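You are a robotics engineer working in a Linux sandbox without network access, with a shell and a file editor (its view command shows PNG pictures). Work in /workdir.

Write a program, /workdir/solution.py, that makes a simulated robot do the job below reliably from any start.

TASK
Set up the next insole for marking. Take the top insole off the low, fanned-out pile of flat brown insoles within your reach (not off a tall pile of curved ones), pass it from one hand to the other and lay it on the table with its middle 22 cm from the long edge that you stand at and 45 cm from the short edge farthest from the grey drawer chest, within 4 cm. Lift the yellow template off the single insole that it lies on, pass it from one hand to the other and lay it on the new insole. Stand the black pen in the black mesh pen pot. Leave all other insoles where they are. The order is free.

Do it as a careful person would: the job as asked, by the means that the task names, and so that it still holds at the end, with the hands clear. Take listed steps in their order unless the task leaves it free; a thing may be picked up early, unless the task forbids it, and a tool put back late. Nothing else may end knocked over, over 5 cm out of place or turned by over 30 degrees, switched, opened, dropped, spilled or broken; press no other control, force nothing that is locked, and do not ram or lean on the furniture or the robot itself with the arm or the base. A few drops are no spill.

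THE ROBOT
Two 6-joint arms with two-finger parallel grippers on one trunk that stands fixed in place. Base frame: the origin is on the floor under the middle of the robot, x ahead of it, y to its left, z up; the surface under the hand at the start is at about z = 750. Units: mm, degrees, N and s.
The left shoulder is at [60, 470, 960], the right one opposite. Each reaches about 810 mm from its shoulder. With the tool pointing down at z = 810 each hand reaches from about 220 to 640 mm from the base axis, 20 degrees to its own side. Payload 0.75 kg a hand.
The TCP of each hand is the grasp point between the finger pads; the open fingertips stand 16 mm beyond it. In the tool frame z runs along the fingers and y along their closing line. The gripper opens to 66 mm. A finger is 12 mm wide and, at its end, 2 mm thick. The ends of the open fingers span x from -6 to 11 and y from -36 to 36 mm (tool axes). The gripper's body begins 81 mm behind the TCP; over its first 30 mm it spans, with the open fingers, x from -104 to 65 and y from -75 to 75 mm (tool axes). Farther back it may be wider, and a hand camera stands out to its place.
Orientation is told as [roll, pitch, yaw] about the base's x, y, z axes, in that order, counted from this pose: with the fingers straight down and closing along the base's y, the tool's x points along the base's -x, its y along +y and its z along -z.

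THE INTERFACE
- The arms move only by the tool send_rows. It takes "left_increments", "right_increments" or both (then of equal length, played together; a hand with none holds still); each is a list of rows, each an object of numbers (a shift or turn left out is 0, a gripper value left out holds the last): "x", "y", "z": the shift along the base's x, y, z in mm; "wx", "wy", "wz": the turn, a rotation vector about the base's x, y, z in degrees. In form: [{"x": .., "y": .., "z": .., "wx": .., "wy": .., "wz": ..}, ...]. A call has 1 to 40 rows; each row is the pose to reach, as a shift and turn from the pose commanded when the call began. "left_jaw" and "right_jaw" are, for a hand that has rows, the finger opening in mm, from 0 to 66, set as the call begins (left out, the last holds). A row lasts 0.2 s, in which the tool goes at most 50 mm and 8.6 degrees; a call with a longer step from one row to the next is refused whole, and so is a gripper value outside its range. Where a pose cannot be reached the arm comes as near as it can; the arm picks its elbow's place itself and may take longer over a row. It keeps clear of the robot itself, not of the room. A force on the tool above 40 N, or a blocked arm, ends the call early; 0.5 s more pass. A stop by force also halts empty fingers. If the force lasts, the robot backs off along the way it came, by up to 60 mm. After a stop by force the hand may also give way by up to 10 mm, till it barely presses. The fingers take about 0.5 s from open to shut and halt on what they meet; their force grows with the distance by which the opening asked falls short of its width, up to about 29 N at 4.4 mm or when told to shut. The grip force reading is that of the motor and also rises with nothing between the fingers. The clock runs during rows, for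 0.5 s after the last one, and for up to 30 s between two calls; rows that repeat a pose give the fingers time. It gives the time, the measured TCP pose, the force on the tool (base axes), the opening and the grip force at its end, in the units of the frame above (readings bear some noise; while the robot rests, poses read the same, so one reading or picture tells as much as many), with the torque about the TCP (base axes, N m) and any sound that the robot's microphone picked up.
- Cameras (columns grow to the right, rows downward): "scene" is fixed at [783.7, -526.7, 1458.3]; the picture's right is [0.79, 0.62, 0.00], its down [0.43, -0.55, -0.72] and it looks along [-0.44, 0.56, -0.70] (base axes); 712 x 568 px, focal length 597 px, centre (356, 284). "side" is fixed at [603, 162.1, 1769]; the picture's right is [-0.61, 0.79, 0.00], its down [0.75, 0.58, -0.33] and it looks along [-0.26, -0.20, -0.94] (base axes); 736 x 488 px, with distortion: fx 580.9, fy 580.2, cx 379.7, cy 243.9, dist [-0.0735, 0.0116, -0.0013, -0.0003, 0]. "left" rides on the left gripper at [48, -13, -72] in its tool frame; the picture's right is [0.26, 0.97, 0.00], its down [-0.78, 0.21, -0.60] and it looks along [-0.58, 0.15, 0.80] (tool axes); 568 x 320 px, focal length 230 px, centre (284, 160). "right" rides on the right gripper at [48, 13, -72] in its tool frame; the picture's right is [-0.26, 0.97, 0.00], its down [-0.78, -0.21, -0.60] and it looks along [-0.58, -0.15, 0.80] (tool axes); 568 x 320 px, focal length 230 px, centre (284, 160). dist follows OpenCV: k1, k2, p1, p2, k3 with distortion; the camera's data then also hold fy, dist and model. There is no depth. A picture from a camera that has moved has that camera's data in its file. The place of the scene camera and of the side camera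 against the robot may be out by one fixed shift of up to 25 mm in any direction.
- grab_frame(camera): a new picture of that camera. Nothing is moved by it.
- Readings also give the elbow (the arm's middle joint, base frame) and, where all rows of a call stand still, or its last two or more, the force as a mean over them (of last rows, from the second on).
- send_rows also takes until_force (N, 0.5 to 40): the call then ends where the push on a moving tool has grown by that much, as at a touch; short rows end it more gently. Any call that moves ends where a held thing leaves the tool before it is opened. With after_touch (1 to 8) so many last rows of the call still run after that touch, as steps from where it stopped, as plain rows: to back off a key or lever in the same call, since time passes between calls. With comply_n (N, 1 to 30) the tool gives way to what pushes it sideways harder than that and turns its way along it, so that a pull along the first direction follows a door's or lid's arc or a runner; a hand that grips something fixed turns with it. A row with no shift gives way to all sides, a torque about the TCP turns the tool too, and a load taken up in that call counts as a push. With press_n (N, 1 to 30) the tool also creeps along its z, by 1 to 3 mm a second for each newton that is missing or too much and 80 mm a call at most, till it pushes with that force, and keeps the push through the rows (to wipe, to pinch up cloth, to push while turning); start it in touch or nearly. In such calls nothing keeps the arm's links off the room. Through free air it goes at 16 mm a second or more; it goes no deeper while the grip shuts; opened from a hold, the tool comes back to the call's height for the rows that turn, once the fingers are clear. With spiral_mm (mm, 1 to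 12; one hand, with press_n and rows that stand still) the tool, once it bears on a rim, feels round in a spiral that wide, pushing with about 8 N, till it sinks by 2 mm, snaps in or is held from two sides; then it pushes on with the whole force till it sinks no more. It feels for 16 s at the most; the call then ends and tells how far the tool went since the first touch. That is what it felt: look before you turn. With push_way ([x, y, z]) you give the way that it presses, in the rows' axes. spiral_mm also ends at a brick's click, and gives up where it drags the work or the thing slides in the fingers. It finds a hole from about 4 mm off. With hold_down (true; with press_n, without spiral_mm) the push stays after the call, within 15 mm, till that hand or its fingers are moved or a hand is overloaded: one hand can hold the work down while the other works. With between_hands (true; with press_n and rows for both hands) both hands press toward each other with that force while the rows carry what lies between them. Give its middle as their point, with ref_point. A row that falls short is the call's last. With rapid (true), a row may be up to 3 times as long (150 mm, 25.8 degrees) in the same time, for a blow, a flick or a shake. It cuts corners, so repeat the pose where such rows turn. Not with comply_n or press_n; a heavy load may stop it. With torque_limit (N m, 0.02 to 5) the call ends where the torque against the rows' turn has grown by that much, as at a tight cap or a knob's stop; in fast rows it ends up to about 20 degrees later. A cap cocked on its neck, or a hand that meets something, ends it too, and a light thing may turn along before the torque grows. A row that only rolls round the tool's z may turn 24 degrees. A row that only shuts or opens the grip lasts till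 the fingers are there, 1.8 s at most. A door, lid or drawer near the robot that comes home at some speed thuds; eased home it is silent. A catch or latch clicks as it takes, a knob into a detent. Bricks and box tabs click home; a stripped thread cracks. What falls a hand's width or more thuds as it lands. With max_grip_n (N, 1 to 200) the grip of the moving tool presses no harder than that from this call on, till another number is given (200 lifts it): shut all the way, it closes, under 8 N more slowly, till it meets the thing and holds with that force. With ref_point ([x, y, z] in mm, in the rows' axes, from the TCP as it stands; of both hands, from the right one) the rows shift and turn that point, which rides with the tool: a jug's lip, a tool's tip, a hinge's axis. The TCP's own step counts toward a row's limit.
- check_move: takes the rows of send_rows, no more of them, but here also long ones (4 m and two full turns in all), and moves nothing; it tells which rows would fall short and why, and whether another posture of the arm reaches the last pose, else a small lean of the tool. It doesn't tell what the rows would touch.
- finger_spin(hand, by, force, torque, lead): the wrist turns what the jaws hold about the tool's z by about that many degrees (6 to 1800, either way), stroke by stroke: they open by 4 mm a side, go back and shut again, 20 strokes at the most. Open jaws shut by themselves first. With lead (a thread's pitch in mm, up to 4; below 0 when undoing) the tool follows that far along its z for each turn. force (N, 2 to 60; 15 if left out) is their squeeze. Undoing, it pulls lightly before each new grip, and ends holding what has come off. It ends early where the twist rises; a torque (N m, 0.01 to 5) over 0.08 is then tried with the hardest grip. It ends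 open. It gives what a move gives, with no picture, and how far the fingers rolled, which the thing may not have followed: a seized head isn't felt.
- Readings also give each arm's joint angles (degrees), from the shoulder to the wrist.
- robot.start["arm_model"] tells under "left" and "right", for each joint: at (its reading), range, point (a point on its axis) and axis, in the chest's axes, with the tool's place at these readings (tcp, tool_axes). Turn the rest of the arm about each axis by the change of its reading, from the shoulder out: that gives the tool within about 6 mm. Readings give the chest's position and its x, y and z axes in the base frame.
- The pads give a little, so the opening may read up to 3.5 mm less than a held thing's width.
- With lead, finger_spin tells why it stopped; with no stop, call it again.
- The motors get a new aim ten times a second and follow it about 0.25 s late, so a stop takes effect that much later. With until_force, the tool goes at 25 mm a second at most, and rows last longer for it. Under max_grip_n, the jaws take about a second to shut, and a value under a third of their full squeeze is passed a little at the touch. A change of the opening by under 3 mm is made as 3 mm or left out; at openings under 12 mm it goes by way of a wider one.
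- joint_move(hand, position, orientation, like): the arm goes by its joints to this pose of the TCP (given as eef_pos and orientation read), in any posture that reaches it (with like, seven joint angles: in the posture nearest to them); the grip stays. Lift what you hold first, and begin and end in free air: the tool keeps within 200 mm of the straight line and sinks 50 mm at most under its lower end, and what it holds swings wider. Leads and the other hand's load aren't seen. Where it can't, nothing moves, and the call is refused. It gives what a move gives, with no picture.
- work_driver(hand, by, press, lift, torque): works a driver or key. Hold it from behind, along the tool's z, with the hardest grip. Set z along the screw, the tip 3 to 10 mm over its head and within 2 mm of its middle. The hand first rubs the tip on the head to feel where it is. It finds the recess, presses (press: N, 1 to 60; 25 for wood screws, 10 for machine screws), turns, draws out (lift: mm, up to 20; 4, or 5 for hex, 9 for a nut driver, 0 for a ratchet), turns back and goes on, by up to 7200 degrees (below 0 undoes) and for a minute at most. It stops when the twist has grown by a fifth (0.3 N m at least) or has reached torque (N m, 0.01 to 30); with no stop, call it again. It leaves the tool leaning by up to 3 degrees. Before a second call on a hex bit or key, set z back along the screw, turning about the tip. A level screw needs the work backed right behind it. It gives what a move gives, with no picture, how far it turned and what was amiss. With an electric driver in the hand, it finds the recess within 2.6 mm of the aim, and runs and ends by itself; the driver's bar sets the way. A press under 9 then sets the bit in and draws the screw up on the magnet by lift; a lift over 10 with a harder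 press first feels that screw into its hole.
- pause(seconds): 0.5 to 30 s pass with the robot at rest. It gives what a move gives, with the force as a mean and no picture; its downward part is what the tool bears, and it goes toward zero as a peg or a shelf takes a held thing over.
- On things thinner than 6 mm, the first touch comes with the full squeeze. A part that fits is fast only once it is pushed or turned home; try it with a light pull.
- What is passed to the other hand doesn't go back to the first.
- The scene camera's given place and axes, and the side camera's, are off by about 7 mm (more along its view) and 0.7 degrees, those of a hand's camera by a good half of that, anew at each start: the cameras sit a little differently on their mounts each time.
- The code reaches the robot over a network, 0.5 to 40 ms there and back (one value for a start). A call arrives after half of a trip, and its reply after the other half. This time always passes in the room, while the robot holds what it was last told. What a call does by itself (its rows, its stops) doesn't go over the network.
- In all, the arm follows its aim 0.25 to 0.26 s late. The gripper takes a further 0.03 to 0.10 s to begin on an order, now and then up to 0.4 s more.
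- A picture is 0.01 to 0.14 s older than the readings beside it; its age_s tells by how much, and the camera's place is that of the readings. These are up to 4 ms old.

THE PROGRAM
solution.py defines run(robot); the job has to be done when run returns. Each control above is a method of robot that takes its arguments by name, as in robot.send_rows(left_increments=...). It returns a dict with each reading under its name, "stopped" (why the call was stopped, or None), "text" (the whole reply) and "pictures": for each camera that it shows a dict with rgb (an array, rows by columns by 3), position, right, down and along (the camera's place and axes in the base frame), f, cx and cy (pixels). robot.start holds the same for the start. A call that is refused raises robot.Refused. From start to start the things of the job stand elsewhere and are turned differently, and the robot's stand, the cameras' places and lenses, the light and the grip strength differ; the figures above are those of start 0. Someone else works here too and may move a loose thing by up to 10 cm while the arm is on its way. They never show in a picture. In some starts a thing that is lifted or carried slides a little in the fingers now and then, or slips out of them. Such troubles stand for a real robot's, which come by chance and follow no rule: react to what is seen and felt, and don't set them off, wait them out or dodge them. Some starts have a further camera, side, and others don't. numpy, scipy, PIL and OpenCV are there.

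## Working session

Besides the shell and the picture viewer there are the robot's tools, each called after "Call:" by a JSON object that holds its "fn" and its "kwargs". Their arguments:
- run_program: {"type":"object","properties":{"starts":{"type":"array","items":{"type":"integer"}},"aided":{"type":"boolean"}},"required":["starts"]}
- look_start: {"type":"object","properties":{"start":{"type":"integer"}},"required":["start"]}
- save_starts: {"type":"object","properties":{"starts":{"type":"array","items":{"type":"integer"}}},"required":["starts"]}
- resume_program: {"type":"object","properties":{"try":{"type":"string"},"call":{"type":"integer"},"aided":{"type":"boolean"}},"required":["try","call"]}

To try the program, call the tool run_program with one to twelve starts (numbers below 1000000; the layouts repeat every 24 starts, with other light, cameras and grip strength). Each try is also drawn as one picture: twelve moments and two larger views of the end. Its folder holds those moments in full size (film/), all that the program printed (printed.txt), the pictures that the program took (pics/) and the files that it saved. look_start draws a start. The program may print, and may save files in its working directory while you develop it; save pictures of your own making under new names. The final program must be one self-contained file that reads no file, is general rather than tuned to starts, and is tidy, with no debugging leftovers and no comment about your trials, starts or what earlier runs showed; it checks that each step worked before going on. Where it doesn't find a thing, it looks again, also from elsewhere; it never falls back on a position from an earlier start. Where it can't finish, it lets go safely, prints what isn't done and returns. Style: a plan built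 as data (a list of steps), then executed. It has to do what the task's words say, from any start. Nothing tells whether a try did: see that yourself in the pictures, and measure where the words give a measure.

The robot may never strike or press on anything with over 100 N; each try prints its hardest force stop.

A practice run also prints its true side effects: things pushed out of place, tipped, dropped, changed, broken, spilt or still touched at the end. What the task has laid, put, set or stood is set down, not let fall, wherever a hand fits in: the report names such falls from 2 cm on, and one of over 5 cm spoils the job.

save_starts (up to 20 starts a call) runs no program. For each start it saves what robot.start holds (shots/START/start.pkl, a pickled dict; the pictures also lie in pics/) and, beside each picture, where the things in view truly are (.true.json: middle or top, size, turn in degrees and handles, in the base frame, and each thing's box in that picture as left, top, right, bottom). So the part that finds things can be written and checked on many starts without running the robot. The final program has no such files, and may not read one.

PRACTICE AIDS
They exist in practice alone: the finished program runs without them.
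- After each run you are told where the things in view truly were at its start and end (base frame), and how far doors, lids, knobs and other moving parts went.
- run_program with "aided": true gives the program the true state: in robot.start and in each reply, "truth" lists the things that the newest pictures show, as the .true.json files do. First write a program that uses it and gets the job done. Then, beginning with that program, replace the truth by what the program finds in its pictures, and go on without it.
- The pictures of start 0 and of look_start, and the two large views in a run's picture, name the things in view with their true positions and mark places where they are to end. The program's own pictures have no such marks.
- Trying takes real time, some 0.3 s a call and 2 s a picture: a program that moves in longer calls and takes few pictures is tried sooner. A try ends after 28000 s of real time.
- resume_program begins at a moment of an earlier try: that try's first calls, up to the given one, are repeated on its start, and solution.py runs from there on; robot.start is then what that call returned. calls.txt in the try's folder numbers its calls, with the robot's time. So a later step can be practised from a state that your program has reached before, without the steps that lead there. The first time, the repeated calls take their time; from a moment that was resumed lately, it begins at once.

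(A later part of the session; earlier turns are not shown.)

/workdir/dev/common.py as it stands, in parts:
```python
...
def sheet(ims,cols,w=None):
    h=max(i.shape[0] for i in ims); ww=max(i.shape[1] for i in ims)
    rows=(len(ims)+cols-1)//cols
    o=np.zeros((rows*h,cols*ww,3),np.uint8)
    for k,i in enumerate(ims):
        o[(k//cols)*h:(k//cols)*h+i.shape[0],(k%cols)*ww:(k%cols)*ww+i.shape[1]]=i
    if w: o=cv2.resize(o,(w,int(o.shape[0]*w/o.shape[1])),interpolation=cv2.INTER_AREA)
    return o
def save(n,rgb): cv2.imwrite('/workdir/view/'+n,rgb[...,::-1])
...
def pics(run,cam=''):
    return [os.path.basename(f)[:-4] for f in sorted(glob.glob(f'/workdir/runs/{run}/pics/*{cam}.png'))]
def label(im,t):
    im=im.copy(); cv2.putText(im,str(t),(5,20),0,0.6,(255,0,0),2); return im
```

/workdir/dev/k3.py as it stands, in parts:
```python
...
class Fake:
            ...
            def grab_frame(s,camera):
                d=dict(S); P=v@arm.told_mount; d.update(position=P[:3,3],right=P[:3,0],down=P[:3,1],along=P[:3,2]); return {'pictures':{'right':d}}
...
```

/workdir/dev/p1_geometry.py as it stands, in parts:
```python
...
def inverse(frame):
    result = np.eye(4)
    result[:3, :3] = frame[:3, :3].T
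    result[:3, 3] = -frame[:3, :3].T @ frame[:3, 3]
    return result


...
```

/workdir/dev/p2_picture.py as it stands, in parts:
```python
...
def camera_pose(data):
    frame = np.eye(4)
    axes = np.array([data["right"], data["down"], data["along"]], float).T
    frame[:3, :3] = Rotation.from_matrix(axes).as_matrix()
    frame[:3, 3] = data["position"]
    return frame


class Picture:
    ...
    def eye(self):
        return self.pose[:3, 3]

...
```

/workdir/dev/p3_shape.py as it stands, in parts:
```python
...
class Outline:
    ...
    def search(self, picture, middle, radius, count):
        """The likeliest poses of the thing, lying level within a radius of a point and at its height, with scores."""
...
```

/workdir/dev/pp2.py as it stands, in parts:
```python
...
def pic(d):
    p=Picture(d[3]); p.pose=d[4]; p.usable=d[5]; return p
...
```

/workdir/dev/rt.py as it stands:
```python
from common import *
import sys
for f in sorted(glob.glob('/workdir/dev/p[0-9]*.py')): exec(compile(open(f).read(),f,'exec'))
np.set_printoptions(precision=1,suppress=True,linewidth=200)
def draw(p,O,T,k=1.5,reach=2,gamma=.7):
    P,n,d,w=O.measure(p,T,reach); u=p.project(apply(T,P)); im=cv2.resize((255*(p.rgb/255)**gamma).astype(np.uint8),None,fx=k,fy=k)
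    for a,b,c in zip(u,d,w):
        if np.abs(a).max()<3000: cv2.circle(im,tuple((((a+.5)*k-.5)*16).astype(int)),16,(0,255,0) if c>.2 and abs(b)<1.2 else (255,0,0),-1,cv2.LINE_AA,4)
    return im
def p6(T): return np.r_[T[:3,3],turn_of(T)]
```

Call:
{"fn": "run_program", "kwargs": {"starts": [4801,4803,4805,4807,4809,4811,4813,4815,4817,4819,4821,4823]}}

```text
start 4801: the program ran to its end; ended at 246 s after 159 calls; force stops 0; side effects: none; picture: runs/046_start4801/film.png
truly, at the start (base frame, mm): right insole middle [460.0, 211.0, 796.0], turned 0.0 degrees; table marking spot top [550.0, -70.0, 750.0], turned -90.0 degrees; left marking template middle [365.0, 75.0, 759.0], turned -5.0 degrees; pen middle [374.0, -142.0, 755.0], turned -63.0 degrees; pen pot middle [554.0, -266.0, 799.0], turned -175.0 degrees; left insole middle [401.0, 97.0, 755.0], turned -3.0 degrees; left insole middle [460.0, 214.0, 790.0], turned 0.0 degrees; left insole middle [460.0, 219.0, 784.0], turned 0.0 degrees; left insole middle [460.0, 226.0, 778.0], turned 0.0 degrees; left insole middle [460.0, 233.0, 773.0], turned 0.0 degrees; left insole middle [460.0, 240.0, 767.0], turned 0.0 degrees; left insole middle [460.0, 247.0, 761.0], turned 0.0 degrees; left insole middle [460.0, 254.0, 756.0], turned 0.0 degrees
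truly, at the end (base frame, mm): right insole middle [522.0, -109.0, 756.0], turned 10.0 degrees; table marking spot top [550.0, -70.0, 750.0], turned -90.0 degrees; left marking template middle [524.0, -104.0, 760.0], turned 9.0 degrees; pen middle [574.0, -278.0, 825.0], turned -31.0 degrees; pen pot middle [554.0, -266.0, 799.0], turned -175.0 degrees; left insole middle [401.0, 90.0, 755.0], turned -2.0 degrees; wedge insole middle [726.0, -32.0, 790.0], turned -100.0 degrees; wedge insole middle [737.0, -38.0, 812.0], turned -102.0 degrees; wedge insole middle [733.0, -31.0, 797.0], turned -101.0 degrees; left insole middle [460.0, 214.0, 790.0], turned 0.0 degrees; wedge insole middle [744.0, -36.0, 820.0], turned -101.0 degrees; wedge insole middle [750.0, -41.0, 835.0], turned -103.0 degrees; wedge insole middle [722.0, -21.0, 774.0], turned -98.0 degrees; left insole middle [460.0, 219.0, 784.0], turned 0.0 degrees; left insole middle [460.0, 226.0, 779.0], turned 0.0 degrees; left insole middle [460.0, 233.0, 773.0], turned 0.0 degrees
All done.

start 4803: the program ran to its end; ended at 261 s after 168 calls; force stops 0; side effects: none; picture: runs/046_start4803/film.png
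truly, at the start (base frame, mm): right insole middle [410.0, 261.0, 796.0], turned 0.0 degrees; table marking spot top [500.0, -20.0, 750.0], turned -90.0 degrees; left marking template middle [315.0, 125.0, 759.0], turned -5.0 degrees; pen middle [324.0, -92.0, 755.0], turned -63.0 degrees; pen pot middle [486.0, -268.0, 799.0], turned 95.0 degrees; left insole middle [351.0, 147.0, 755.0], turned -3.0 degrees; left insole middle [410.0, 264.0, 790.0], turned 0.0 degrees; left insole middle [410.0, 269.0, 784.0], turned 0.0 degrees; left insole middle [410.0, 276.0, 778.0], turned 0.0 degrees; left insole middle [410.0, 283.0, 773.0], turned 0.0 degrees; left insole middle [410.0, 290.0, 767.0], turned 0.0 degrees; left insole middle [410.0, 297.0, 761.0], turned 0.0 degrees; left insole middle [410.0, 304.0, 756.0], turned 0.0 degrees; wedge insole middle [700.0, 9.0, 835.0], turned -103.0 degrees; wedge insole middle [687.0, 12.0, 812.0], turned -102.0 degrees; wedge insole middle [694.0, 14.0, 820.0], turned -101.0 degrees
truly, at the end (base frame, mm): right insole middle [475.0, -39.0, 756.0], turned 10.0 degrees; table marking spot top [500.0, -20.0, 750.0], turned -90.0 degrees; left marking template middle [478.0, -39.0, 760.0], turned 10.0 degrees; pen middle [493.0, -274.0, 816.0], turned -18.0 degrees; pen pot middle [486.0, -268.0, 799.0], turned 95.0 degrees; left insole middle [351.0, 140.0, 755.0], turned -1.0 degrees; left insole middle [410.0, 264.0, 790.0], turned 0.0 degrees; left insole middle [410.0, 269.0, 784.0], turned 0.0 degrees; left insole middle [410.0, 276.0, 779.0], turned 0.0 degrees; left insole middle [410.0, 283.0, 773.0], turned 0.0 degrees; left insole middle [410.0, 290.0, 767.0], turned 0.0 degrees; left insole middle [410.0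, 297.0, 761.0], turned 0.0 degrees; left insole middle [410.0, 304.0, 756.0], turned 0.0 degrees; wedge insole middle [676.0, 18.0, 790.0], turned -100.0 degrees; wedge insole middle [687.0, 12.0, 812.0], turned -102.0 degrees; wedge insole middle [683.0, 19.0, 797.0], turned -101.0 degrees
All done.

start 4805: the program ran to its end; ended at 247 s after 163 calls; force stops 0; side effects: none; picture: runs/046_start4805/film.png
truly, at the start (base frame, mm): right insole middle [460.0, 211.0, 796.0], turned 0.0 degrees; table marking spot top [550.0, -70.0, 750.0], turned -90.0 degrees; left marking template middle [365.0, 75.0, 759.0], turned -5.0 degrees; pen middle [374.0, -142.0, 755.0], turned -63.0 degrees; pen pot middle [523.0, -317.0, 799.0], turned 134.0 degrees; left insole middle [401.0, 97.0, 755.0], turned -3.0 degrees; left insole middle [460.0, 214.0, 790.0], turned 0.0 degrees; left insole middle [460.0, 219.0, 784.0], turned 0.0 degrees; left insole middle [460.0, 226.0, 778.0], turned 0.0 degrees; left insole middle [460.0, 233.0, 773.0], turned 0.0 degrees; left insole middle [460.0, 240.0, 767.0], turned 0.0 degrees; left insole middle [460.0, 247.0, 761.0], turned 0.0 degrees; left insole middle [460.0, 254.0, 756.0], turned 0.0 degrees
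truly, at the end (base frame, mm): right insole middle [519.0, -101.0, 756.0], turned 9.0 degrees; table marking spot top [550.0, -70.0, 750.0], turned -90.0 degrees; left marking template middle [523.0, -99.0, 760.0], turned 7.0 degrees; pen middle [530.0, -317.0, 815.0], turned -13.0 degrees; pen pot middle [523.0, -317.0, 799.0], turned 134.0 degrees; left insole middle [400.0, 90.0, 755.0], turned -2.0 degrees; left insole middle [460.0, 214.0, 790.0], turned 0.0 degrees; wedge insole middle [726.0, -32.0, 790.0], turned -100.0 degrees; left insole middle [460.0, 219.0, 784.0], turned 0.0 degrees; wedge insole middle [737.0, -38.0, 812.0], turned -102.0 degrees; left insole middle [460.0, 226.0, 779.0], turned 0.0 degrees; left insole middle [460.0, 233.0, 773.0], turned 0.0 degrees; left insole middle [460.0, 240.0, 767.0], turned 0.0 degrees; left insole middle [460.0, 247.0, 761.0], turned 0.0 degrees; wedge insole middle [733.0, -31.0, 797.0], turned -101.0 degrees; left insole middle [460.0, 254.0, 756.0], turned 0.0 degrees
All done.

start 4807: the program ran to its end; ended at 249 s after 161 calls; force stops 0; side effects: none; picture: runs/046_start4807/film.png
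truly, at the start (base frame, mm): right insole middle [510.0, 261.0, 796.0], turned 0.0 degrees; table marking spot top [600.0, -20.0, 750.0], turned -90.0 degrees; left marking template middle [415.0, 125.0, 759.0], turned -5.0 degrees; pen middle [424.0, -92.0, 755.0], turned -63.0 degrees; pen pot middle [637.0, -217.0, 799.0], turned -39.0 degrees; left insole middle [451.0, 147.0, 755.0], turned -3.0 degrees; left insole middle [510.0, 264.0, 790.0], turned 0.0 degrees; left insole middle [510.0, 269.0, 784.0], turned 0.0 degrees; left insole middle [510.0, 276.0, 778.0], turned 0.0 degrees; left insole middle [510.0, 283.0, 773.0], turned 0.0 degrees; left insole middle [510.0, 290.0, 767.0], turned 0.0 degrees; left insole middle [510.0, 297.0, 761.0], turned 0.0 degrees; left insole middle [510.0, 304.0, 756.0], turned 0.0 degrees
truly, at the end (base frame, mm): right insole middle [562.0, -50.0, 756.0], turned 9.0 degrees; table marking spot top [600.0, -20.0, 750.0], turned -90.0 degrees; left marking template middle [570.0, -49.0, 761.0], turned 8.0 degrees; pen middle [644.0, -215.0, 815.0], turned -5.0 degrees; pen pot middle [637.0, -217.0, 799.0], turned -39.0 degrees; left insole middle [450.0, 140.0, 755.0], turned -2.0 degrees; left insole middle [510.0, 264.0, 790.0], turned 0.0 degrees; left insole middle [510.0, 269.0, 784.0], turned 0.0 degrees; left insole middle [510.0, 276.0, 779.0], turned 0.0 degrees; left insole middle [510.0, 283.0, 773.0], turned 0.0 degrees; left insole middle [510.0, 290.0, 767.0], turned 0.0 degrees; left insole middle [510.0, 297.0, 761.0], turned 0.0 degrees; left insole middle [510.0, 304.0, 756.0], turned 0.0 degrees; wedge insole middle [776.0, 18.0, 790.0], turned -100.0 degrees; wedge insole middle [787.0,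 12.0, 812.0], turned -102.0 degrees; wedge insole middle [783.0, 19.0, 797.0], turned -101.0 degrees
All done.

start 4809: the program ran to its end; ended at 253 s after 163 calls; force stops 0; side effects: none; picture: runs/046_start4809/film.png
truly, at the start (base frame, mm): right insole middle [410.0, 161.0, 796.0], turned 0.0 degrees; table marking spot top [500.0, -120.0, 750.0], turned -90.0 degrees; left marking template middle [315.0, 25.0, 759.0], turned -5.0 degrees; pen middle [324.0, -192.0, 755.0], turned -63.0 degrees; pen pot middle [574.0, -342.0, 799.0], turned -176.0 degrees; left insole middle [351.0, 47.0, 755.0], turned -3.0 degrees; left insole middle [410.0, 164.0, 790.0], turned 0.0 degrees; left insole middle [410.0, 169.0, 784.0], turned 0.0 degrees; left insole middle [410.0, 176.0, 778.0], turned 0.0 degrees; left insole middle [410.0, 183.0, 773.0], turned 0.0 degrees; left insole middle [410.0, 190.0, 767.0], turned 0.0 degrees; left insole middle [410.0, 197.0, 761.0], turned 0.0 degrees; left insole middle [410.0, 204.0, 756.0], turned 0.0 degrees
truly, at the end (base frame, mm): right insole middle [474.0, -153.0, 756.0], turned 12.0 degrees; table marking spot top [500.0, -120.0, 750.0], turned -90.0 degrees; left marking template middle [483.0, -147.0, 761.0], turned 11.0 degrees; pen middle [579.0, -347.0, 816.0], turned -34.0 degrees; pen pot middle [574.0, -342.0, 799.0], turned -176.0 degrees; left insole middle [350.0, 41.0, 755.0], turned 0.0 degrees; wedge insole middle [687.0, -88.0, 812.0], turned -102.0 degrees; wedge insole middle [676.0, -82.0, 790.0], turned -100.0 degrees; wedge insole middle [683.0, -81.0, 797.0], turned -101.0 degrees; wedge insole middle [700.0, -91.0, 835.0], turned -103.0 degrees;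 wedge insole middle [694.0, -86.0, 820.0], turned -101.0 degrees; wedge insole middle [672.0, -71.0, 774.0], turned -98.0 degrees; wedge insole middle [690.0, -84.0, 805.0], turned -98.0 degrees; wedge insole middle [702.0, -94.0, 828.0], turned -100.0 degrees; wedge insole middle [680.0, -79.0, 782.0], turned -96.0 degrees; wedge insole middle [709.0, -97.0, 842.0], turned -103.0 degrees
All done.

start 4811: the program ran to its end; ended at 272 s after 173 calls; force stops 1, the hardest at 40 N; side effects: none; picture: runs/046_start4811/film.png
truly, at the start (base frame, mm): right insole middle [510.0, 161.0, 796.0], turned 0.0 degrees; table marking spot top [600.0, -120.0, 750.0], turned -90.0 degrees; left marking template middle [415.0, 25.0, 759.0], turned -5.0 degrees; pen middle [424.0, -192.0, 755.0], turned -63.0 degrees; pen pot middle [556.0, -324.0, 799.0], turned -87.0 degrees; left insole middle [451.0, 47.0, 755.0], turned -3.0 degrees; left insole middle [510.0, 164.0, 790.0], turned 0.0 degrees; left insole middle [510.0, 169.0, 784.0], turned 0.0 degrees; left insole middle [510.0, 176.0, 778.0], turned 0.0 degrees; left insole middle [510.0, 183.0, 773.0], turned 0.0 degrees; left insole middle [510.0, 190.0, 767.0], turned 0.0 degrees; left insole middle [510.0, 197.0, 761.0], turned 0.0 degrees; left insole middle [510.0, 204.0, 756.0], turned 0.0 degrees
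truly, at the end (base frame, mm): right insole middle [559.0, -160.0, 756.0], turned 12.0 degrees; table marking spot top [600.0, -120.0, 750.0], turned -90.0 degrees; left marking template middle [564.0, -156.0, 761.0], turned 11.0 degrees; pen middle [563.0, -328.0, 815.0], turned -25.0 degrees; pen pot middle [556.0, -324.0, 799.0], turned -87.0 degrees; left insole middle [451.0, 45.0, 755.0], turned -3.0 degrees; wedge insole middle [776.0, -82.0, 790.0], turned -100.0 degrees; wedge insole middle [787.0, -88.0, 812.0], turned -102.0 degrees; wedge insole middle [783.0, -81.0, 797.0], turned -101.0 degrees; wedge insole middle [800.0, -91.0, 835.0], turned -103.0 degrees; wedge insole middle [794.0, -86.0, 820.0], turned -101.0 degrees; wedge insole middle [772.0, -71.0, 774.0], turned -98.0 degrees; wedge insole middle [790.0, -84.0, 805.0], turned -98.0 degrees; wedge insole middle [802.0, -94.0, 828.0], turned -100.0 degrees; wedge insole middle [780.0, -79.0, 782.0], turned -96.0 degrees; wedge insole middle [809.0, -97.0, 842.0], turned -103.0 degrees
Trying to lay the insole on the marking place: the left arm was stopped: stopped in row 6 (left hand): the force on the tool passed its limit at 40 N (the readings are from after the stop); the commanded pose is now the measured one
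All done.

start 4813: the program ran to its end; ended at 305 s after 208 calls; force stops 0; side effects: none; picture: runs/046_start4813/film.png
truly, at the start (base frame, mm): right insole middle [410.0, 261.0, 796.0], turned 0.0 degrees; table marking spot top [500.0, -20.0, 750.0], turned -90.0 degrees; left marking template middle [315.0, 125.0, 759.0], turned -5.0 degrees; pen middle [324.0, -92.0, 755.0], turned -63.0 degrees; pen pot middle [490.0, -174.0, 799.0], turned -145.0 degrees; left insole middle [351.0, 147.0, 755.0], turned -3.0 degrees; left insole middle [410.0, 264.0, 790.0], turned 0.0 degrees; left insole middle [410.0, 269.0, 784.0], turned 0.0 degrees; left insole middle [410.0, 276.0, 778.0], turned 0.0 degrees; left insole middle [410.0, 283.0, 773.0], turned 0.0 degrees; left insole middle [410.0, 290.0, 767.0], turned 0.0 degrees; left insole middle [410.0, 297.0, 761.0], turned 0.0 degrees; left insole middle [410.0, 304.0, 756.0], turned 0.0 degrees
truly, at the end (base frame, mm): right insole middle [477.0, -50.0, 756.0], turned 7.0 degrees; table marking spot top [500.0, -20.0, 750.0], turned -90.0 degrees; left marking template middle [481.0, -48.0, 760.0], turned 6.0 degrees; pen middle [498.0, -174.0, 816.0], turned -11.0 degrees; pen pot middle [490.0, -174.0, 799.0], turned -145.0 degrees; left insole middle [350.0, 140.0, 755.0], turned -1.0 degrees; left insole middle [410.0, 264.0, 790.0], turned 0.0 degrees; left insole middle [410.0, 269.0, 784.0], turned 0.0 degrees; left insole middle [410.0, 276.0, 779.0], turned 0.0 degrees; left insole middle [410.0, 283.0, 773.0], turned 0.0 degrees; left insole middle [410.0, 290.0, 767.0], turned 0.0 degrees; left insole middle [410.0, 297.0, 761.0], turned 0.0 degrees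; left insole middle [410.0, 304.0, 756.0], turned 0.0 degrees; wedge insole middle [676.0, 18.0, 790.0], turned -100.0 degrees; wedge insole middle [687.0, 12.0, 812.0], turned -102.0 degrees; wedge insole middle [683.0, 19.0, 797.0], turned -101.0 degrees
All done.

start 4815: the program ran to its end; ended at 265 s after 177 calls; force stops 0; side effects: none; picture: runs/046_start4815/film.png
truly, at the start (base frame, mm): right insole middle [560.0, 261.0, 796.0], turned 0.0 degrees; table marking spot top [650.0, -20.0, 750.0], turned -90.0 degrees; left marking template middle [465.0, 125.0, 759.0], turned -5.0 degrees; pen middle [474.0, -92.0, 755.0], turned -63.0 degrees; pen pot middle [620.0, -240.0, 799.0], turned 108.0 degrees; left insole middle [501.0, 147.0, 755.0], turned -3.0 degrees
truly, at the end (base frame, mm): right insole middle [623.0, -49.0, 756.0], turned 12.0 degrees; table marking spot top [650.0, -20.0, 750.0], turned -90.0 degrees; left marking template middle [622.0, -47.0, 760.0], turned 12.0 degrees; pen middle [626.0, -244.0, 815.0], turned -16.0 degrees; pen pot middle [620.0, -240.0, 799.0], turned 108.0 degrees; left insole middle [501.0, 141.0, 755.0], turned 0.0 degrees; left insole middle [560.0, 264.0, 790.0], turned 0.0 degrees; left insole middle [560.0, 269.0, 784.0], turned 0.0 degrees; left insole middle [560.0, 276.0, 779.0], turned 0.0 degrees; paper slip middle [825.0, -110.0, 751.0], its own corners [[788.0, -85.0, 750.0], [788.0, -135.0, 750.0], [862.0, -135.0, 750.0], [862.0, -85.0, 750.0]], 100% lying open; wedge insole middle [826.0, 18.0, 790.0], turned -100.0 degrees; left insole middle [560.0, 283.0, 773.0], turned 0.0 degrees; wedge insole middle [837.0, 12.0, 812.0], turned -102.0 degrees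; left insole middle [560.0, 290.0, 767.0], turned 0.0 degrees; left insole middle [560.0, 297.0, 761.0], turned 0.0 degrees; wedge insole middle [833.0, 19.0, 797.0], turned -101.0 degrees
All done.

start 4817: the program ran to its end; ended at 245 s after 163 calls; force stops 0; side effects: none; picture: runs/046_start4817/film.png
truly, at the start (base frame, mm): right insole middle [510.0, 311.0, 796.0], turned 0.0 degrees; table marking spot top [600.0, 30.0, 750.0], turned -90.0 degrees; left marking template middle [415.0, 175.0, 759.0], turned -5.0 degrees; pen middle [424.0, -42.0, 755.0], turned -63.0 degrees; pen pot middle [604.0, -214.0, 799.0], turned 108.0 degrees; left insole middle [451.0, 197.0, 755.0], turned -3.0 degrees; left insole middle [510.0, 314.0, 790.0], turned 0.0 degrees; left insole middle [510.0, 319.0, 784.0], turned 0.0 degrees; left insole middle [510.0, 326.0, 778.0], turned 0.0 degrees; left insole middle [510.0, 333.0, 773.0], turned 0.0 degrees; left insole middle [510.0, 340.0, 767.0], turned 0.0 degrees; left insole middle [510.0, 347.0, 761.0], turned 0.0 degrees; left insole middle [510.0, 354.0, 756.0], turned 0.0 degrees
truly, at the end (base frame, mm): right insole middle [556.0, -7.0, 756.0], turned 8.0 degrees; table marking spot top [600.0, 30.0, 750.0], turned -90.0 degrees; left marking template middle [563.0, -3.0, 761.0], turned 7.0 degrees; pen middle [612.0, -217.0, 816.0], turned -3.0 degrees; pen pot middle [604.0, -214.0, 799.0], turned 108.0 degrees; left insole middle [451.0, 190.0, 755.0], turned -2.0 degrees; left insole middle [510.0, 315.0, 790.0], turned 0.0 degrees; left insole middle [510.0, 319.0, 784.0], turned 0.0 degrees; left insole middle [510.0, 326.0, 779.0], turned 0.0 degrees;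 left insole middle [510.0, 333.0, 773.0], turned 0.0 degrees; left insole middle [510.0, 340.0, 767.0], turned 0.0 degrees; left insole middle [510.0, 347.0, 761.0], turned 0.0 degrees; left insole middle [510.0, 354.0, 756.0], turned 0.0 degrees; wedge insole middle [776.0, 68.0, 790.0], turned -100.0 degrees; paper slip middle [775.0, -60.0, 751.0], its own corners [[738.0, -35.0, 750.0], [738.0, -85.0, 750.0], [812.0, -85.0, 750.0], [812.0, -35.0, 750.0]], 100% lying open; wedge insole middle [787.0, 62.0, 812.0], turned -102.0 degrees
All done.

start 4819: the program ran to its end; ended at 248 s after 161 calls; force stops 0; side effects: none; picture: runs/046_start4819/film.png
truly, at the start (base frame, mm): right insole middle [560.0, 211.0, 796.0], turned 0.0 degrees; table marking spot top [650.0, -70.0, 750.0], turned -90.0 degrees; left marking template middle [465.0, 75.0, 759.0], turned -5.0 degrees; pen middle [474.0, -142.0, 755.0], turned -63.0 degrees; pen pot middle [662.0, -287.0, 799.0], turned 73.0 degrees; left insole middle [501.0, 97.0, 755.0], turned -3.0 degrees; left insole middle [560.0, 214.0, 790.0], turned 0.0 degrees; left insole middle [560.0, 219.0, 784.0], turned 0.0 degrees; left insole middle [560.0, 226.0, 778.0], turned 0.0 degrees; left insole middle [560.0, 233.0, 773.0], turned 0.0 degrees; left insole middle [560.0, 240.0, 767.0], turned 0.0 degrees; left insole middle [560.0, 247.0, 761.0], turned 0.0 degrees; left insole middle [560.0, 254.0, 756.0], turned 0.0 degrees
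truly, at the end (base frame, mm): right insole middle [621.0, -99.0, 756.0], turned 11.0 degrees; table marking spot top [650.0, -70.0, 750.0], turned -90.0 degrees; left marking template middle [625.0, -97.0, 760.0], turned 10.0 degrees; pen middle [670.0, -287.0, 816.0], turned 4.0 degrees; pen pot middle [662.0, -287.0, 799.0], turned 73.0 degrees; left insole middle [501.0, 96.0, 755.0], turned -3.0 degrees; wedge insole middle [826.0, -32.0, 790.0], turned -100.0 degrees; wedge insole middle [837.0, -38.0, 812.0], turned -102.0 degrees; wedge insole middle [833.0, -31.0, 797.0], turned -101.0 degrees; wedge insole middle [822.0, -21.0, 774.0], turned -98.0 degrees; wedge insole middle [844.0, -36.0, 820.0], turned -101.0 degrees; wedge insole middle [850.0, -41.0, 835.0], turned -103.0 degrees; paper slip middle [825.0, -160.0, 751.0], its own corners [[788.0, -135.0, 750.0], [788.0, -185.0, 750.0], [862.0, -185.0, 750.0], [862.0, -135.0, 750.0]], 100% lying open; wedge insole middle [830.0, -29.0, 782.0], turned -96.0 degrees; wedge insole middle [840.0, -34.0, 805.0], turned -98.0 degrees; wedge insole middle [819.0, -20.0, 759.0], turned -97.0 degrees
All done.

start 4821: the program ran to its end; ended at 241 s after 160 calls; force stops 0; side effects: none; picture: runs/046_start4821/film.png
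truly, at the start (base frame, mm): right insole middle [510.0, 311.0, 796.0], turned 0.0 degrees; table marking spot top [600.0, 30.0, 750.0], turned -90.0 degrees; left marking template middle [415.0, 175.0, 759.0], turned -5.0 degrees; pen middle [424.0, -42.0, 755.0], turned -63.0 degrees; pen pot middle [543.0, -199.0, 799.0], turned -131.0 degrees; left insole middle [451.0, 197.0, 755.0], turned -3.0 degrees; left insole middle [510.0, 314.0, 790.0], turned 0.0 degrees; left insole middle [510.0, 319.0, 784.0], turned 0.0 degrees; left insole middle [510.0, 326.0, 778.0], turned 0.0 degrees; left insole middle [510.0, 333.0, 773.0], turned 0.0 degrees; left insole middle [510.0, 340.0, 767.0], turned 0.0 degrees; left insole middle [510.0, 347.0, 761.0], turned 0.0 degrees; left insole middle [510.0, 354.0, 756.0], turned 0.0 degrees
truly, at the end (base frame, mm): right insole middle [575.0, 11.0, 756.0], turned 12.0 degrees; table marking spot top [600.0, 30.0, 750.0], turned -90.0 degrees; left marking template middle [580.0, 13.0, 761.0], turned 11.0 degrees; pen middle [550.0, -201.0, 815.0], turned -9.0 degrees; pen pot middle [543.0, -199.0, 799.0], turned -131.0 degrees; left insole middle [452.0, 191.0, 755.0], turned -1.0 degrees; left insole middle [510.0, 316.0, 790.0], turned 0.0 degrees; left insole middle [510.0, 320.0, 784.0], turned 0.0 degrees; left insole middle [510.0, 326.0, 779.0], turned 0.0 degrees; left insole middle [510.0, 333.0, 773.0], turned 0.0 degrees; left insole middle [510.0, 340.0, 767.0], turned 0.0 degrees; left insole middle [510.0, 347.0, 761.0], turned 0.0 degrees; left insole middle [510.0, 354.0, 756.0], turned 0.0 degrees; wedge insole middle [776.0, 68.0, 790.0], turned -100.0 degrees; wedge insole middle [787.0,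 62.0, 812.0], turned -102.0 degrees; paper slip middle [775.0, -60.0, 751.0], its own corners [[738.0, -35.0, 750.0], [738.0, -85.0, 750.0], [812.0, -85.0, 750.0], [812.0, -35.0, 750.0]], 100% lying open
All done.

start 4823: the program ran to its end; ended at 257 s after 171 calls; force stops 0; side effects: none; picture: runs/046_start4823/film.png
truly, at the start (base frame, mm): right insole middle [410.0, 261.0, 796.0], turned 0.0 degrees; table marking spot top [500.0, -20.0, 750.0], turned -90.0 degrees; left marking template middle [315.0, 125.0, 759.0], turned -5.0 degrees; pen middle [324.0, -92.0, 755.0], turned -63.0 degrees; pen pot middle [515.0, -254.0, 799.0], turned -2.0 degrees; left insole middle [351.0, 147.0, 755.0], turned -3.0 degrees; left insole middle [410.0, 264.0, 790.0], turned 0.0 degrees; left insole middle [410.0, 269.0, 784.0], turned 0.0 degrees; left insole middle [410.0, 276.0, 778.0], turned 0.0 degrees; left insole middle [410.0, 283.0, 773.0], turned 0.0 degrees; left insole middle [410.0, 290.0, 767.0], turned 0.0 degrees; left insole middle [410.0, 297.0, 761.0], turned 0.0 degrees; left insole middle [410.0, 304.0, 756.0], turned 0.0 degrees
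truly, at the end (base frame, mm): right insole middle [482.0, -60.0, 756.0], turned 14.0 degrees; table marking spot top [500.0, -20.0, 750.0], turned -90.0 degrees; left marking template middle [490.0, -57.0, 761.0], turned 12.0 degrees; pen middle [520.0, -262.0, 816.0], turned -29.0 degrees; pen pot middle [515.0, -254.0, 799.0], turned -2.0 degrees; left insole middle [351.0, 140.0, 755.0], turned -2.0 degrees; left insole middle [410.0, 264.0, 790.0], turned 0.0 degrees; left insole middle [410.0, 269.0, 784.0], turned 0.0 degrees; left insole middle [410.0, 276.0, 779.0], turned 0.0 degrees; left insole middle [410.0, 283.0, 773.0], turned 0.0 degrees; left insole middle [410.0, 290.0, 767.0], turned 0.0 degrees; left insole middle [410.0, 297.0, 761.0], turned 0.0 degrees; left insole middle [410.0, 304.0, 756.0], turned 0.0 degrees; wedge insole middle [687.0, 12.0, 812.0], turned -102.0 degrees; wedge insole middle [676.0, 18.0, 790.0], turned -100.0 degrees; wedge insole middle [700.0, 9.0, 835.0], turned -103.0 degrees
All done.
```

```bash
cd /workdir/dev && python3 - <<'EOF'
from rt import *
for run in ('046_start4811','046_start4813'):
    print(run)
    out=[]
    for n in pics(run):
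        c=n.split('_')[1]
        if c not in('left','right'): out.append(n); continue
        s=1 if c=='left' else -1
        mount=np.eye(4); mount[:3,:3]=Rotation.from_matrix(np.array([[0.26*s,0.97,0],[-0.78,0.21*s,-0.6],[-0.58,0.15*s,0.8]]).T).as_matrix(); mount[:3,3]=48,-13*s,-72
        T=camera_pose(pic(run,n))@inverse(mount); out.append(n[:5]+str(np.round(T[:3,3]).astype(int).tolist()).replace(' ',''))
    print(' '.join(out))
EOF
sed -n 36,85p ../runs/046_start4811/calls.txt | awk '{printf "%s:%s%s ", $1,$2,($4=="grab_frame"?"G":"")}'
```

```text
046_start4811
000_l[353,25,1033] 000_r[403,-277,1064] 000_scene 000_side 004_side 005_scene 007_r[520,-322,968] 010_side 011_scene 014_r[468,-253,909] 016_r[444,-235,877] 018_r[443,-237,805] 021_r[446,-236,778] 032_r[442,-266,1043] 036_r[536,-301,997] 052_r[534,-341,984] 053_r[534,-341,984] 056_side 057_scene 059_l[348,234,931] 060_scene 062_side 063_scene 065_l[437,181,947] 068_l[397,68,952] 070_l[413,151,960] 073_l[459,150,865] 075_l[464,155,839] 077_l[464,156,829] 079_l[462,155,828] 082_l[461,154,827] 084_l[461,153,822] 086_l[462,156,821] 094_l[463,157,810] 102_l[387,71,830] 105_r[269,59,901] 108_r[302,71,849] 110_r[320,73,827] 125_r[321,77,844] 129_r[446,-161,785] 141_r[490,-161,919] 144_side 145_scene 147_l[348,53,907] 149_l[392,26,827] 151_l[397,27,800] 154_l[397,27,789] 156_l[397,28,783] 161_l[399,25,780] 168_l[414,64,837] 171_r[275,18,891] 174_r[304,40,838] 176_r[323,49,822] 183_r[324,51,820] 186_r[441,-157,822] 188_r[452,-158,792] 199_r[539,-319,982] 200_r[539,-319,982] 203_r[482,-162,926] 204_r[483,-161,926]
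046_start4813
000_l[270,105,1071] 000_r[307,-175,1069] 000_scene 000_side 004_side 005_scene 007_r[493,-204,973] 010_side 011_scene 014_r[379,-183,906] 016_r[346,-137,883] 018_r[345,-139,810] 021_r[345,-141,780] 034_r[357,-165,1014] 037_r[481,-183,998] 054_r[472,-205,978] 055_r[472,-205,978] 058_side 059_scene 061_l[274,309,933] 062_scene 064_side 065_scene 067_l[351,225,948] 070_l[318,256,962] 072_l[359,250,861] 075_l[364,250,836] 077_l[364,251,826] 079_l[364,251,817] 082_l[365,254,817] 089_l[366,254,806] 096_l[382,59,830] 100_r[269,15,883] 102_r[311,22,838] 104_r[328,31,817] 112_r[329,33,816] 116_r[369,-78,778] 127_r[384,-61,922] 129_r[372,-14,912] 132_r[373,-14,912] 134_r[431,-5,821] 136_r[430,-6,789] 138_r[430,-6,780] 140_r[427,-7,777] 143_r[425,-5,777] 145_r[425,-5,777] 147_r[420,-3,775] 149_r[417,-2,775] 151_r[432,2,769] 158_r[432,3,766] 161_r[433,6,815] 166_r[419,-72,792] 179_r[385,-61,917] 182_side 183_scene 185_l[253,122,911] 187_l[294,121,824] 189_l[298,124,794] 191_l[297,124,785] 193_l[297,125,778] 199_l[298,124,772] 204_l[405,42,840] 208_r[278,-14,884] 210_r[315,-3,845] 212_r[334,4,826] 219_r[335,5,826] 222_r[385,-72,820] 224_r[383,-76,791] 236_r[467,-173,984] 237_r[468,-172,984] 239_r[386,-61,922] 240_r[386,-61,922]
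36:59.3 37:61.8 38:64.4 39:65.9 40:69.5 41:69.5G 42:69.8G 43:77.2 44:77.3G 45:77.4G 46:80.4 47:80.5G 48:80.9G 49:83.7 50:83.8G 51:83.9G 52:87.7 53:87.8G 54:93.5 55:93.6G 56:97.2 57:97.3G 58:101.0 59:101.0G 60:102.6 61:102.7G 62:104.6 63:104.6G 64:106.2 65:106.2G 66:107.8 67:107.8G 68:109.6 69:109.6G 70:111.2 71:111.2G 72:112.8 73:113.9 74:115.1 75:116.2 76:117.4 77:118.5 78:118.5G 79:121.5 80:124.0 81:125.4 82:127.4 83:128.9 84:129.0G 85:133.8 
```

View /workdir/runs/046_start4811/film.png

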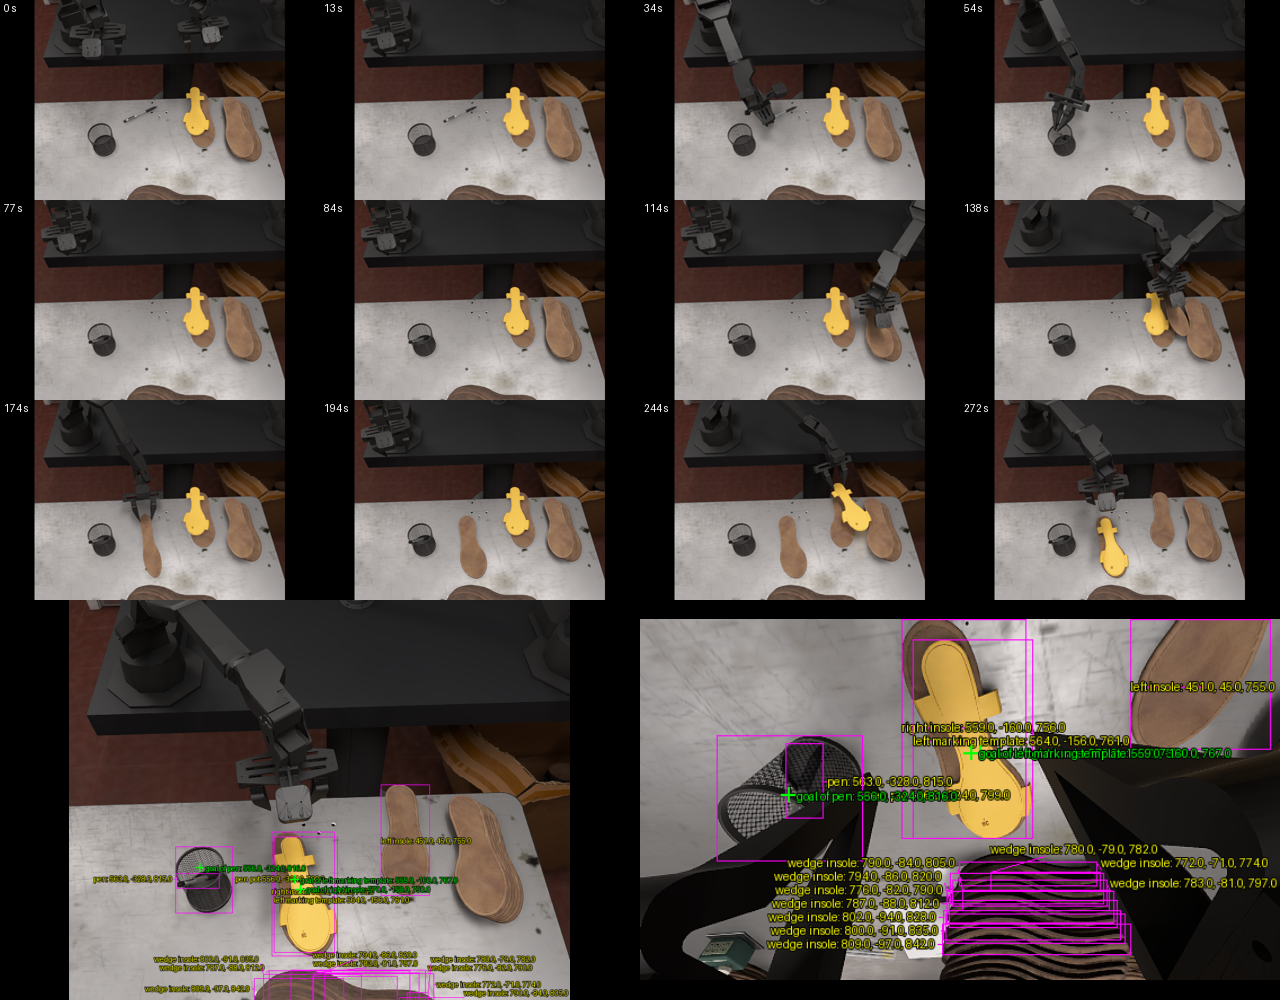

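```bash
cd /workdir/dev && sed -n 84,108p ../runs/046_start4811/calls.txt | awk '{printf "%s:%s%s ", $1,$2,($4=="grab_frame"?"G":"")}'; python3 - <<'EOF'
from rt import *
ims=[]
for run,ns in (('046_start4811',['102_left','110_right','125_right']),('046_start4813',['104_right','112_right','116_right','127_right','129_right','179_right'])):
    for n in ns: ims.append(label(np.ascontiguousarray(pic(run,n)['rgb'][::-1,::-1]),run[-4:]+' '+n))
save('z.png',sheet(ims,3,1500))
EOF
echo; grep -h " l move" ../runs/03[6]_*/log.txt ../runs/04[3-5]_*/log.txt | python3 -c "
import sys,re,numpy as np
R=[]
for l in sys.stdin:
    m=re.search(r'F \[(.*?)\]',l); R.append((np.linalg.norm([float(x) for x in m[1].split(',')]),l.strip()[:150]))
for r in sorted(R)[-6:]: print(round(r[0]),r[1])"
```

```text
84:129.0G 85:133.8 86:135.6 87:135.6G 88:137.6 89:137.6G 90:139.8 91:139.8G 92:142.9 93:145.3 94:147.4 95:149.0 96:151.2 97:152.5 98:154.6 99:156.8 100:159.3 101:160.9 102:164.3 103:164.3G 104:166.6 105:169.8 106:171.5 107:171.6G 108:174.3 
30 [113 t=182] l move 114 -> [397.   21.2 827.9   0.6   4.6  -4.9] err [-4.   1.1 -3.7  0.5  0.1  0.2] F [-19.4, 22.9, -0.1] op 51.5
30 [76 t=119] l move 259 -> [386.3  59.  864.6   6.6   6.2  10.5] err [-0.9  2.9 -7.   1.6 -0.1 -0.2] F [-18.5, 23.6, -1.7] op 44.8
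31 [88 t=140] l move 2 -> [388.3  62.5 838.6   6.5   6.2  20.1] err [-0.7  0.2 -0.4  0.1  0.1  0.2] F [19.6, -23.3, -3.9] op 46.1
31 [85 t=134] l move 3 -> [382.3  56.6 828.6   6.6   6.3  20.1] err [ 0.4 -0.3 -1.4  0.1  0.2 -0.3] F [19.8, -23.8, -4.0] op 45.9
32 [91 t=139] l move 5 -> [386.9  59.7 830.3   6.5   6.8  19.8] err [ 1.   0.9 -3.4  0.3  0.5 -0.6] F [21.2, -22.9, -4.7] op 45.4
33 [84 t=130] l move 36 -> [381.4  57.4 828.2   6.2   6.   10.7] err [ 3.3 -1.5 -1.2 -0.3  0.3 -0.4] F [20.5, -25.1, -3.8] op 46.7
```

View /workdir/view/z.png

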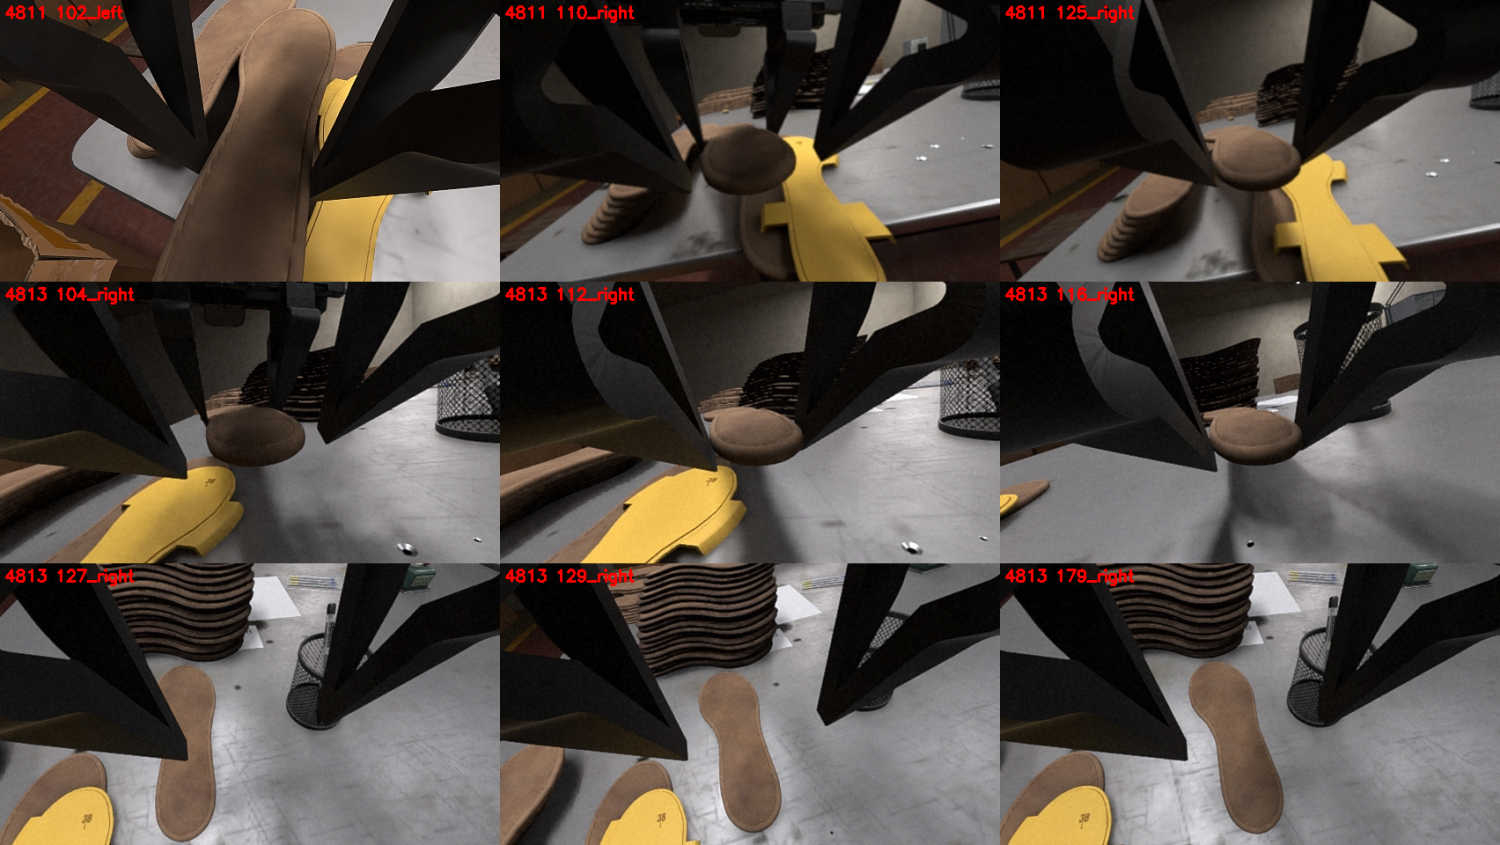

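```bash
cd /workdir/dev && sed -n 84,108p ../runs/046_start4813/calls.txt | awk '{printf "%s:%s%s ", $1,$2,($4=="grab_frame"?"G":"")}'; cat > ../solution.py <<'EOF'
def run(robot):
    print(robot.start["text"][:1500])
    for c in ("scene", "left", "right"):
        o = robot.grab_frame(camera=c)
        print(c, [(t["name"], t.get("centre"), t.get("yaw"), t.get("tilt")) for t in o["truth"] if t["name"] in ("right insole", "pen pot")])
EOF
```

```text
84:127.9G 85:130.1 86:130.1G 87:133.7 88:136.1 89:138.2 90:140.1 91:143.4 92:143.4G 93:145.8 94:147.7 95:149.6 96:149.6G 97:152.2 98:153.5 99:154.6 100:155.7 101:158.1 102:160.6 103:162.3 104:165.4 105:165.4G 106:169.0 107:169.0G 108:172.1 
```

Call:
{"fn": "resume_program", "kwargs": {"try": "046_start4811", "call": 95, "aided": true}}

```text
start 4811: the program ran to its end; ended at 149 s after 3 calls; force stops 1, the hardest at 40 N; side effects: insole held is still touched; picture: runs/047_start4811/film.png
truly, at the start (base frame, mm): right insole middle [510.0, 161.0, 796.0], turned 0.0 degrees; table marking spot top [600.0, -120.0, 750.0], turned -90.0 degrees; left marking template middle [415.0, 25.0, 759.0], turned -5.0 degrees; pen middle [424.0, -192.0, 755.0], turned -63.0 degrees; pen pot middle [556.0, -324.0, 799.0], turned -87.0 degrees; left insole middle [451.0, 47.0, 755.0], turned -3.0 degrees; left insole middle [510.0, 164.0, 790.0], turned 0.0 degrees; left insole middle [510.0, 169.0, 784.0], turned 0.0 degrees; left insole middle [510.0, 176.0, 778.0], turned 0.0 degrees; left insole middle [510.0, 183.0, 773.0], turned 0.0 degrees; left insole middle [510.0, 190.0, 767.0], turned 0.0 degrees; left insole middle [510.0, 197.0, 761.0], turned 0.0 degrees; left insole middle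 [510.0, 204.0, 756.0], turned 0.0 degrees
truly, at the end (base frame, mm): right insole middle [434.0, 86.0, 809.0], turned 12.0 degrees; table marking spot top [600.0, -120.0, 750.0], turned -90.0 degrees; left marking template middle [415.0, 25.0, 759.0], turned -5.0 degrees; pen middle [563.0, -328.0, 815.0], turned -25.0 degrees; pen pot middle [556.0, -324.0, 799.0], turned -87.0 degrees; left insole middle [451.0, 47.0, 755.0], turned -3.0 degrees; left insole middle [510.0, 164.0, 790.0], turned 0.0 degrees; left insole middle [510.0, 169.0, 784.0], turned 0.0 degrees; left insole middle [510.0, 176.0, 779.0], turned 0.0 degrees; left insole middle [510.0, 183.0, 773.0], turned 0.0 degrees; left insole middle [510.0, 190.0, 767.0], turned 0.0 degrees; left insole middle [510.0, 197.0, 761.0], turned 0.0 degrees; left insole middle [510.0, 204.0, 756.0], turned 0.0 degrees; wedge insole middle [772.0, -71.0, 774.0], turned -98.0 degrees; wedge insole middle [769.0, -70.0, 759.0], turned -97.0 degrees; wedge insole middle [776.0, -82.0, 790.0], turned -100.0 degrees
t: 149.0
left_eef_pos: [398.8, 111.7, 893.1]
left_orientation: [7.5, 11.5, 8.0]
left_force: [-16.5, 14.8, -2.1]
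left_torque: [0.24, 0.25, -0.04]
left_opening: 65.9
left_grasp_force: 0.0
left_joint angles: [44.8, 41.5, 0.0, 59.7, 4.5, 91.8, 51.6]
left_elbow: [232.9, 298.9, 1145.1]
right_eef_pos: [321.9, 76.0, 827.3]
right_orientation: [4.4, -40.7, 11.1]
right_force: [2.3, 8.8, -0.1]
right_torque: [-0.24, 0.09, -0.29]
right_opening: 40.6
right_grasp_force: 19.6
right_joint angles: [74.8, 47.1, 0.0, 71.2, -47.9, 47.8, 91.0]
right_elbow: [128.0, -219.0, 1120.1]
left joints allow a turn about the tool's z of: [220.0, -120.0]
chest position: [0.1, -0.1, 959.9]
chest axes: [[1.0, 0.0001, 0.0], [-0.0001, 1.0, 0.0], [0.0, 0.0, 1.0]]
stops so far: 1, the hardest at 40 N
stopped in row 6 (left hand): the force on the tool passed its limit at 40 N (the readings are from after the stop); the commanded pose is now the measured one
scene [('right insole', [434.0, 86.0, 809.0], 12.0, 6), ('pen pot', [556.0, -324.0, 799.0], -87.0, 0)]
left [('right insole', [434.0, 86.0, 809.0], 12.0, 6), ('pen pot', [556.0, -324.0, 799.0], -87.0, 0)]
right [('right insole', [434.0, 86.0, 809.0], 12.0, 6), ('pen pot', [556.0, -324.0, 799.0], -87.0, 0)]
```

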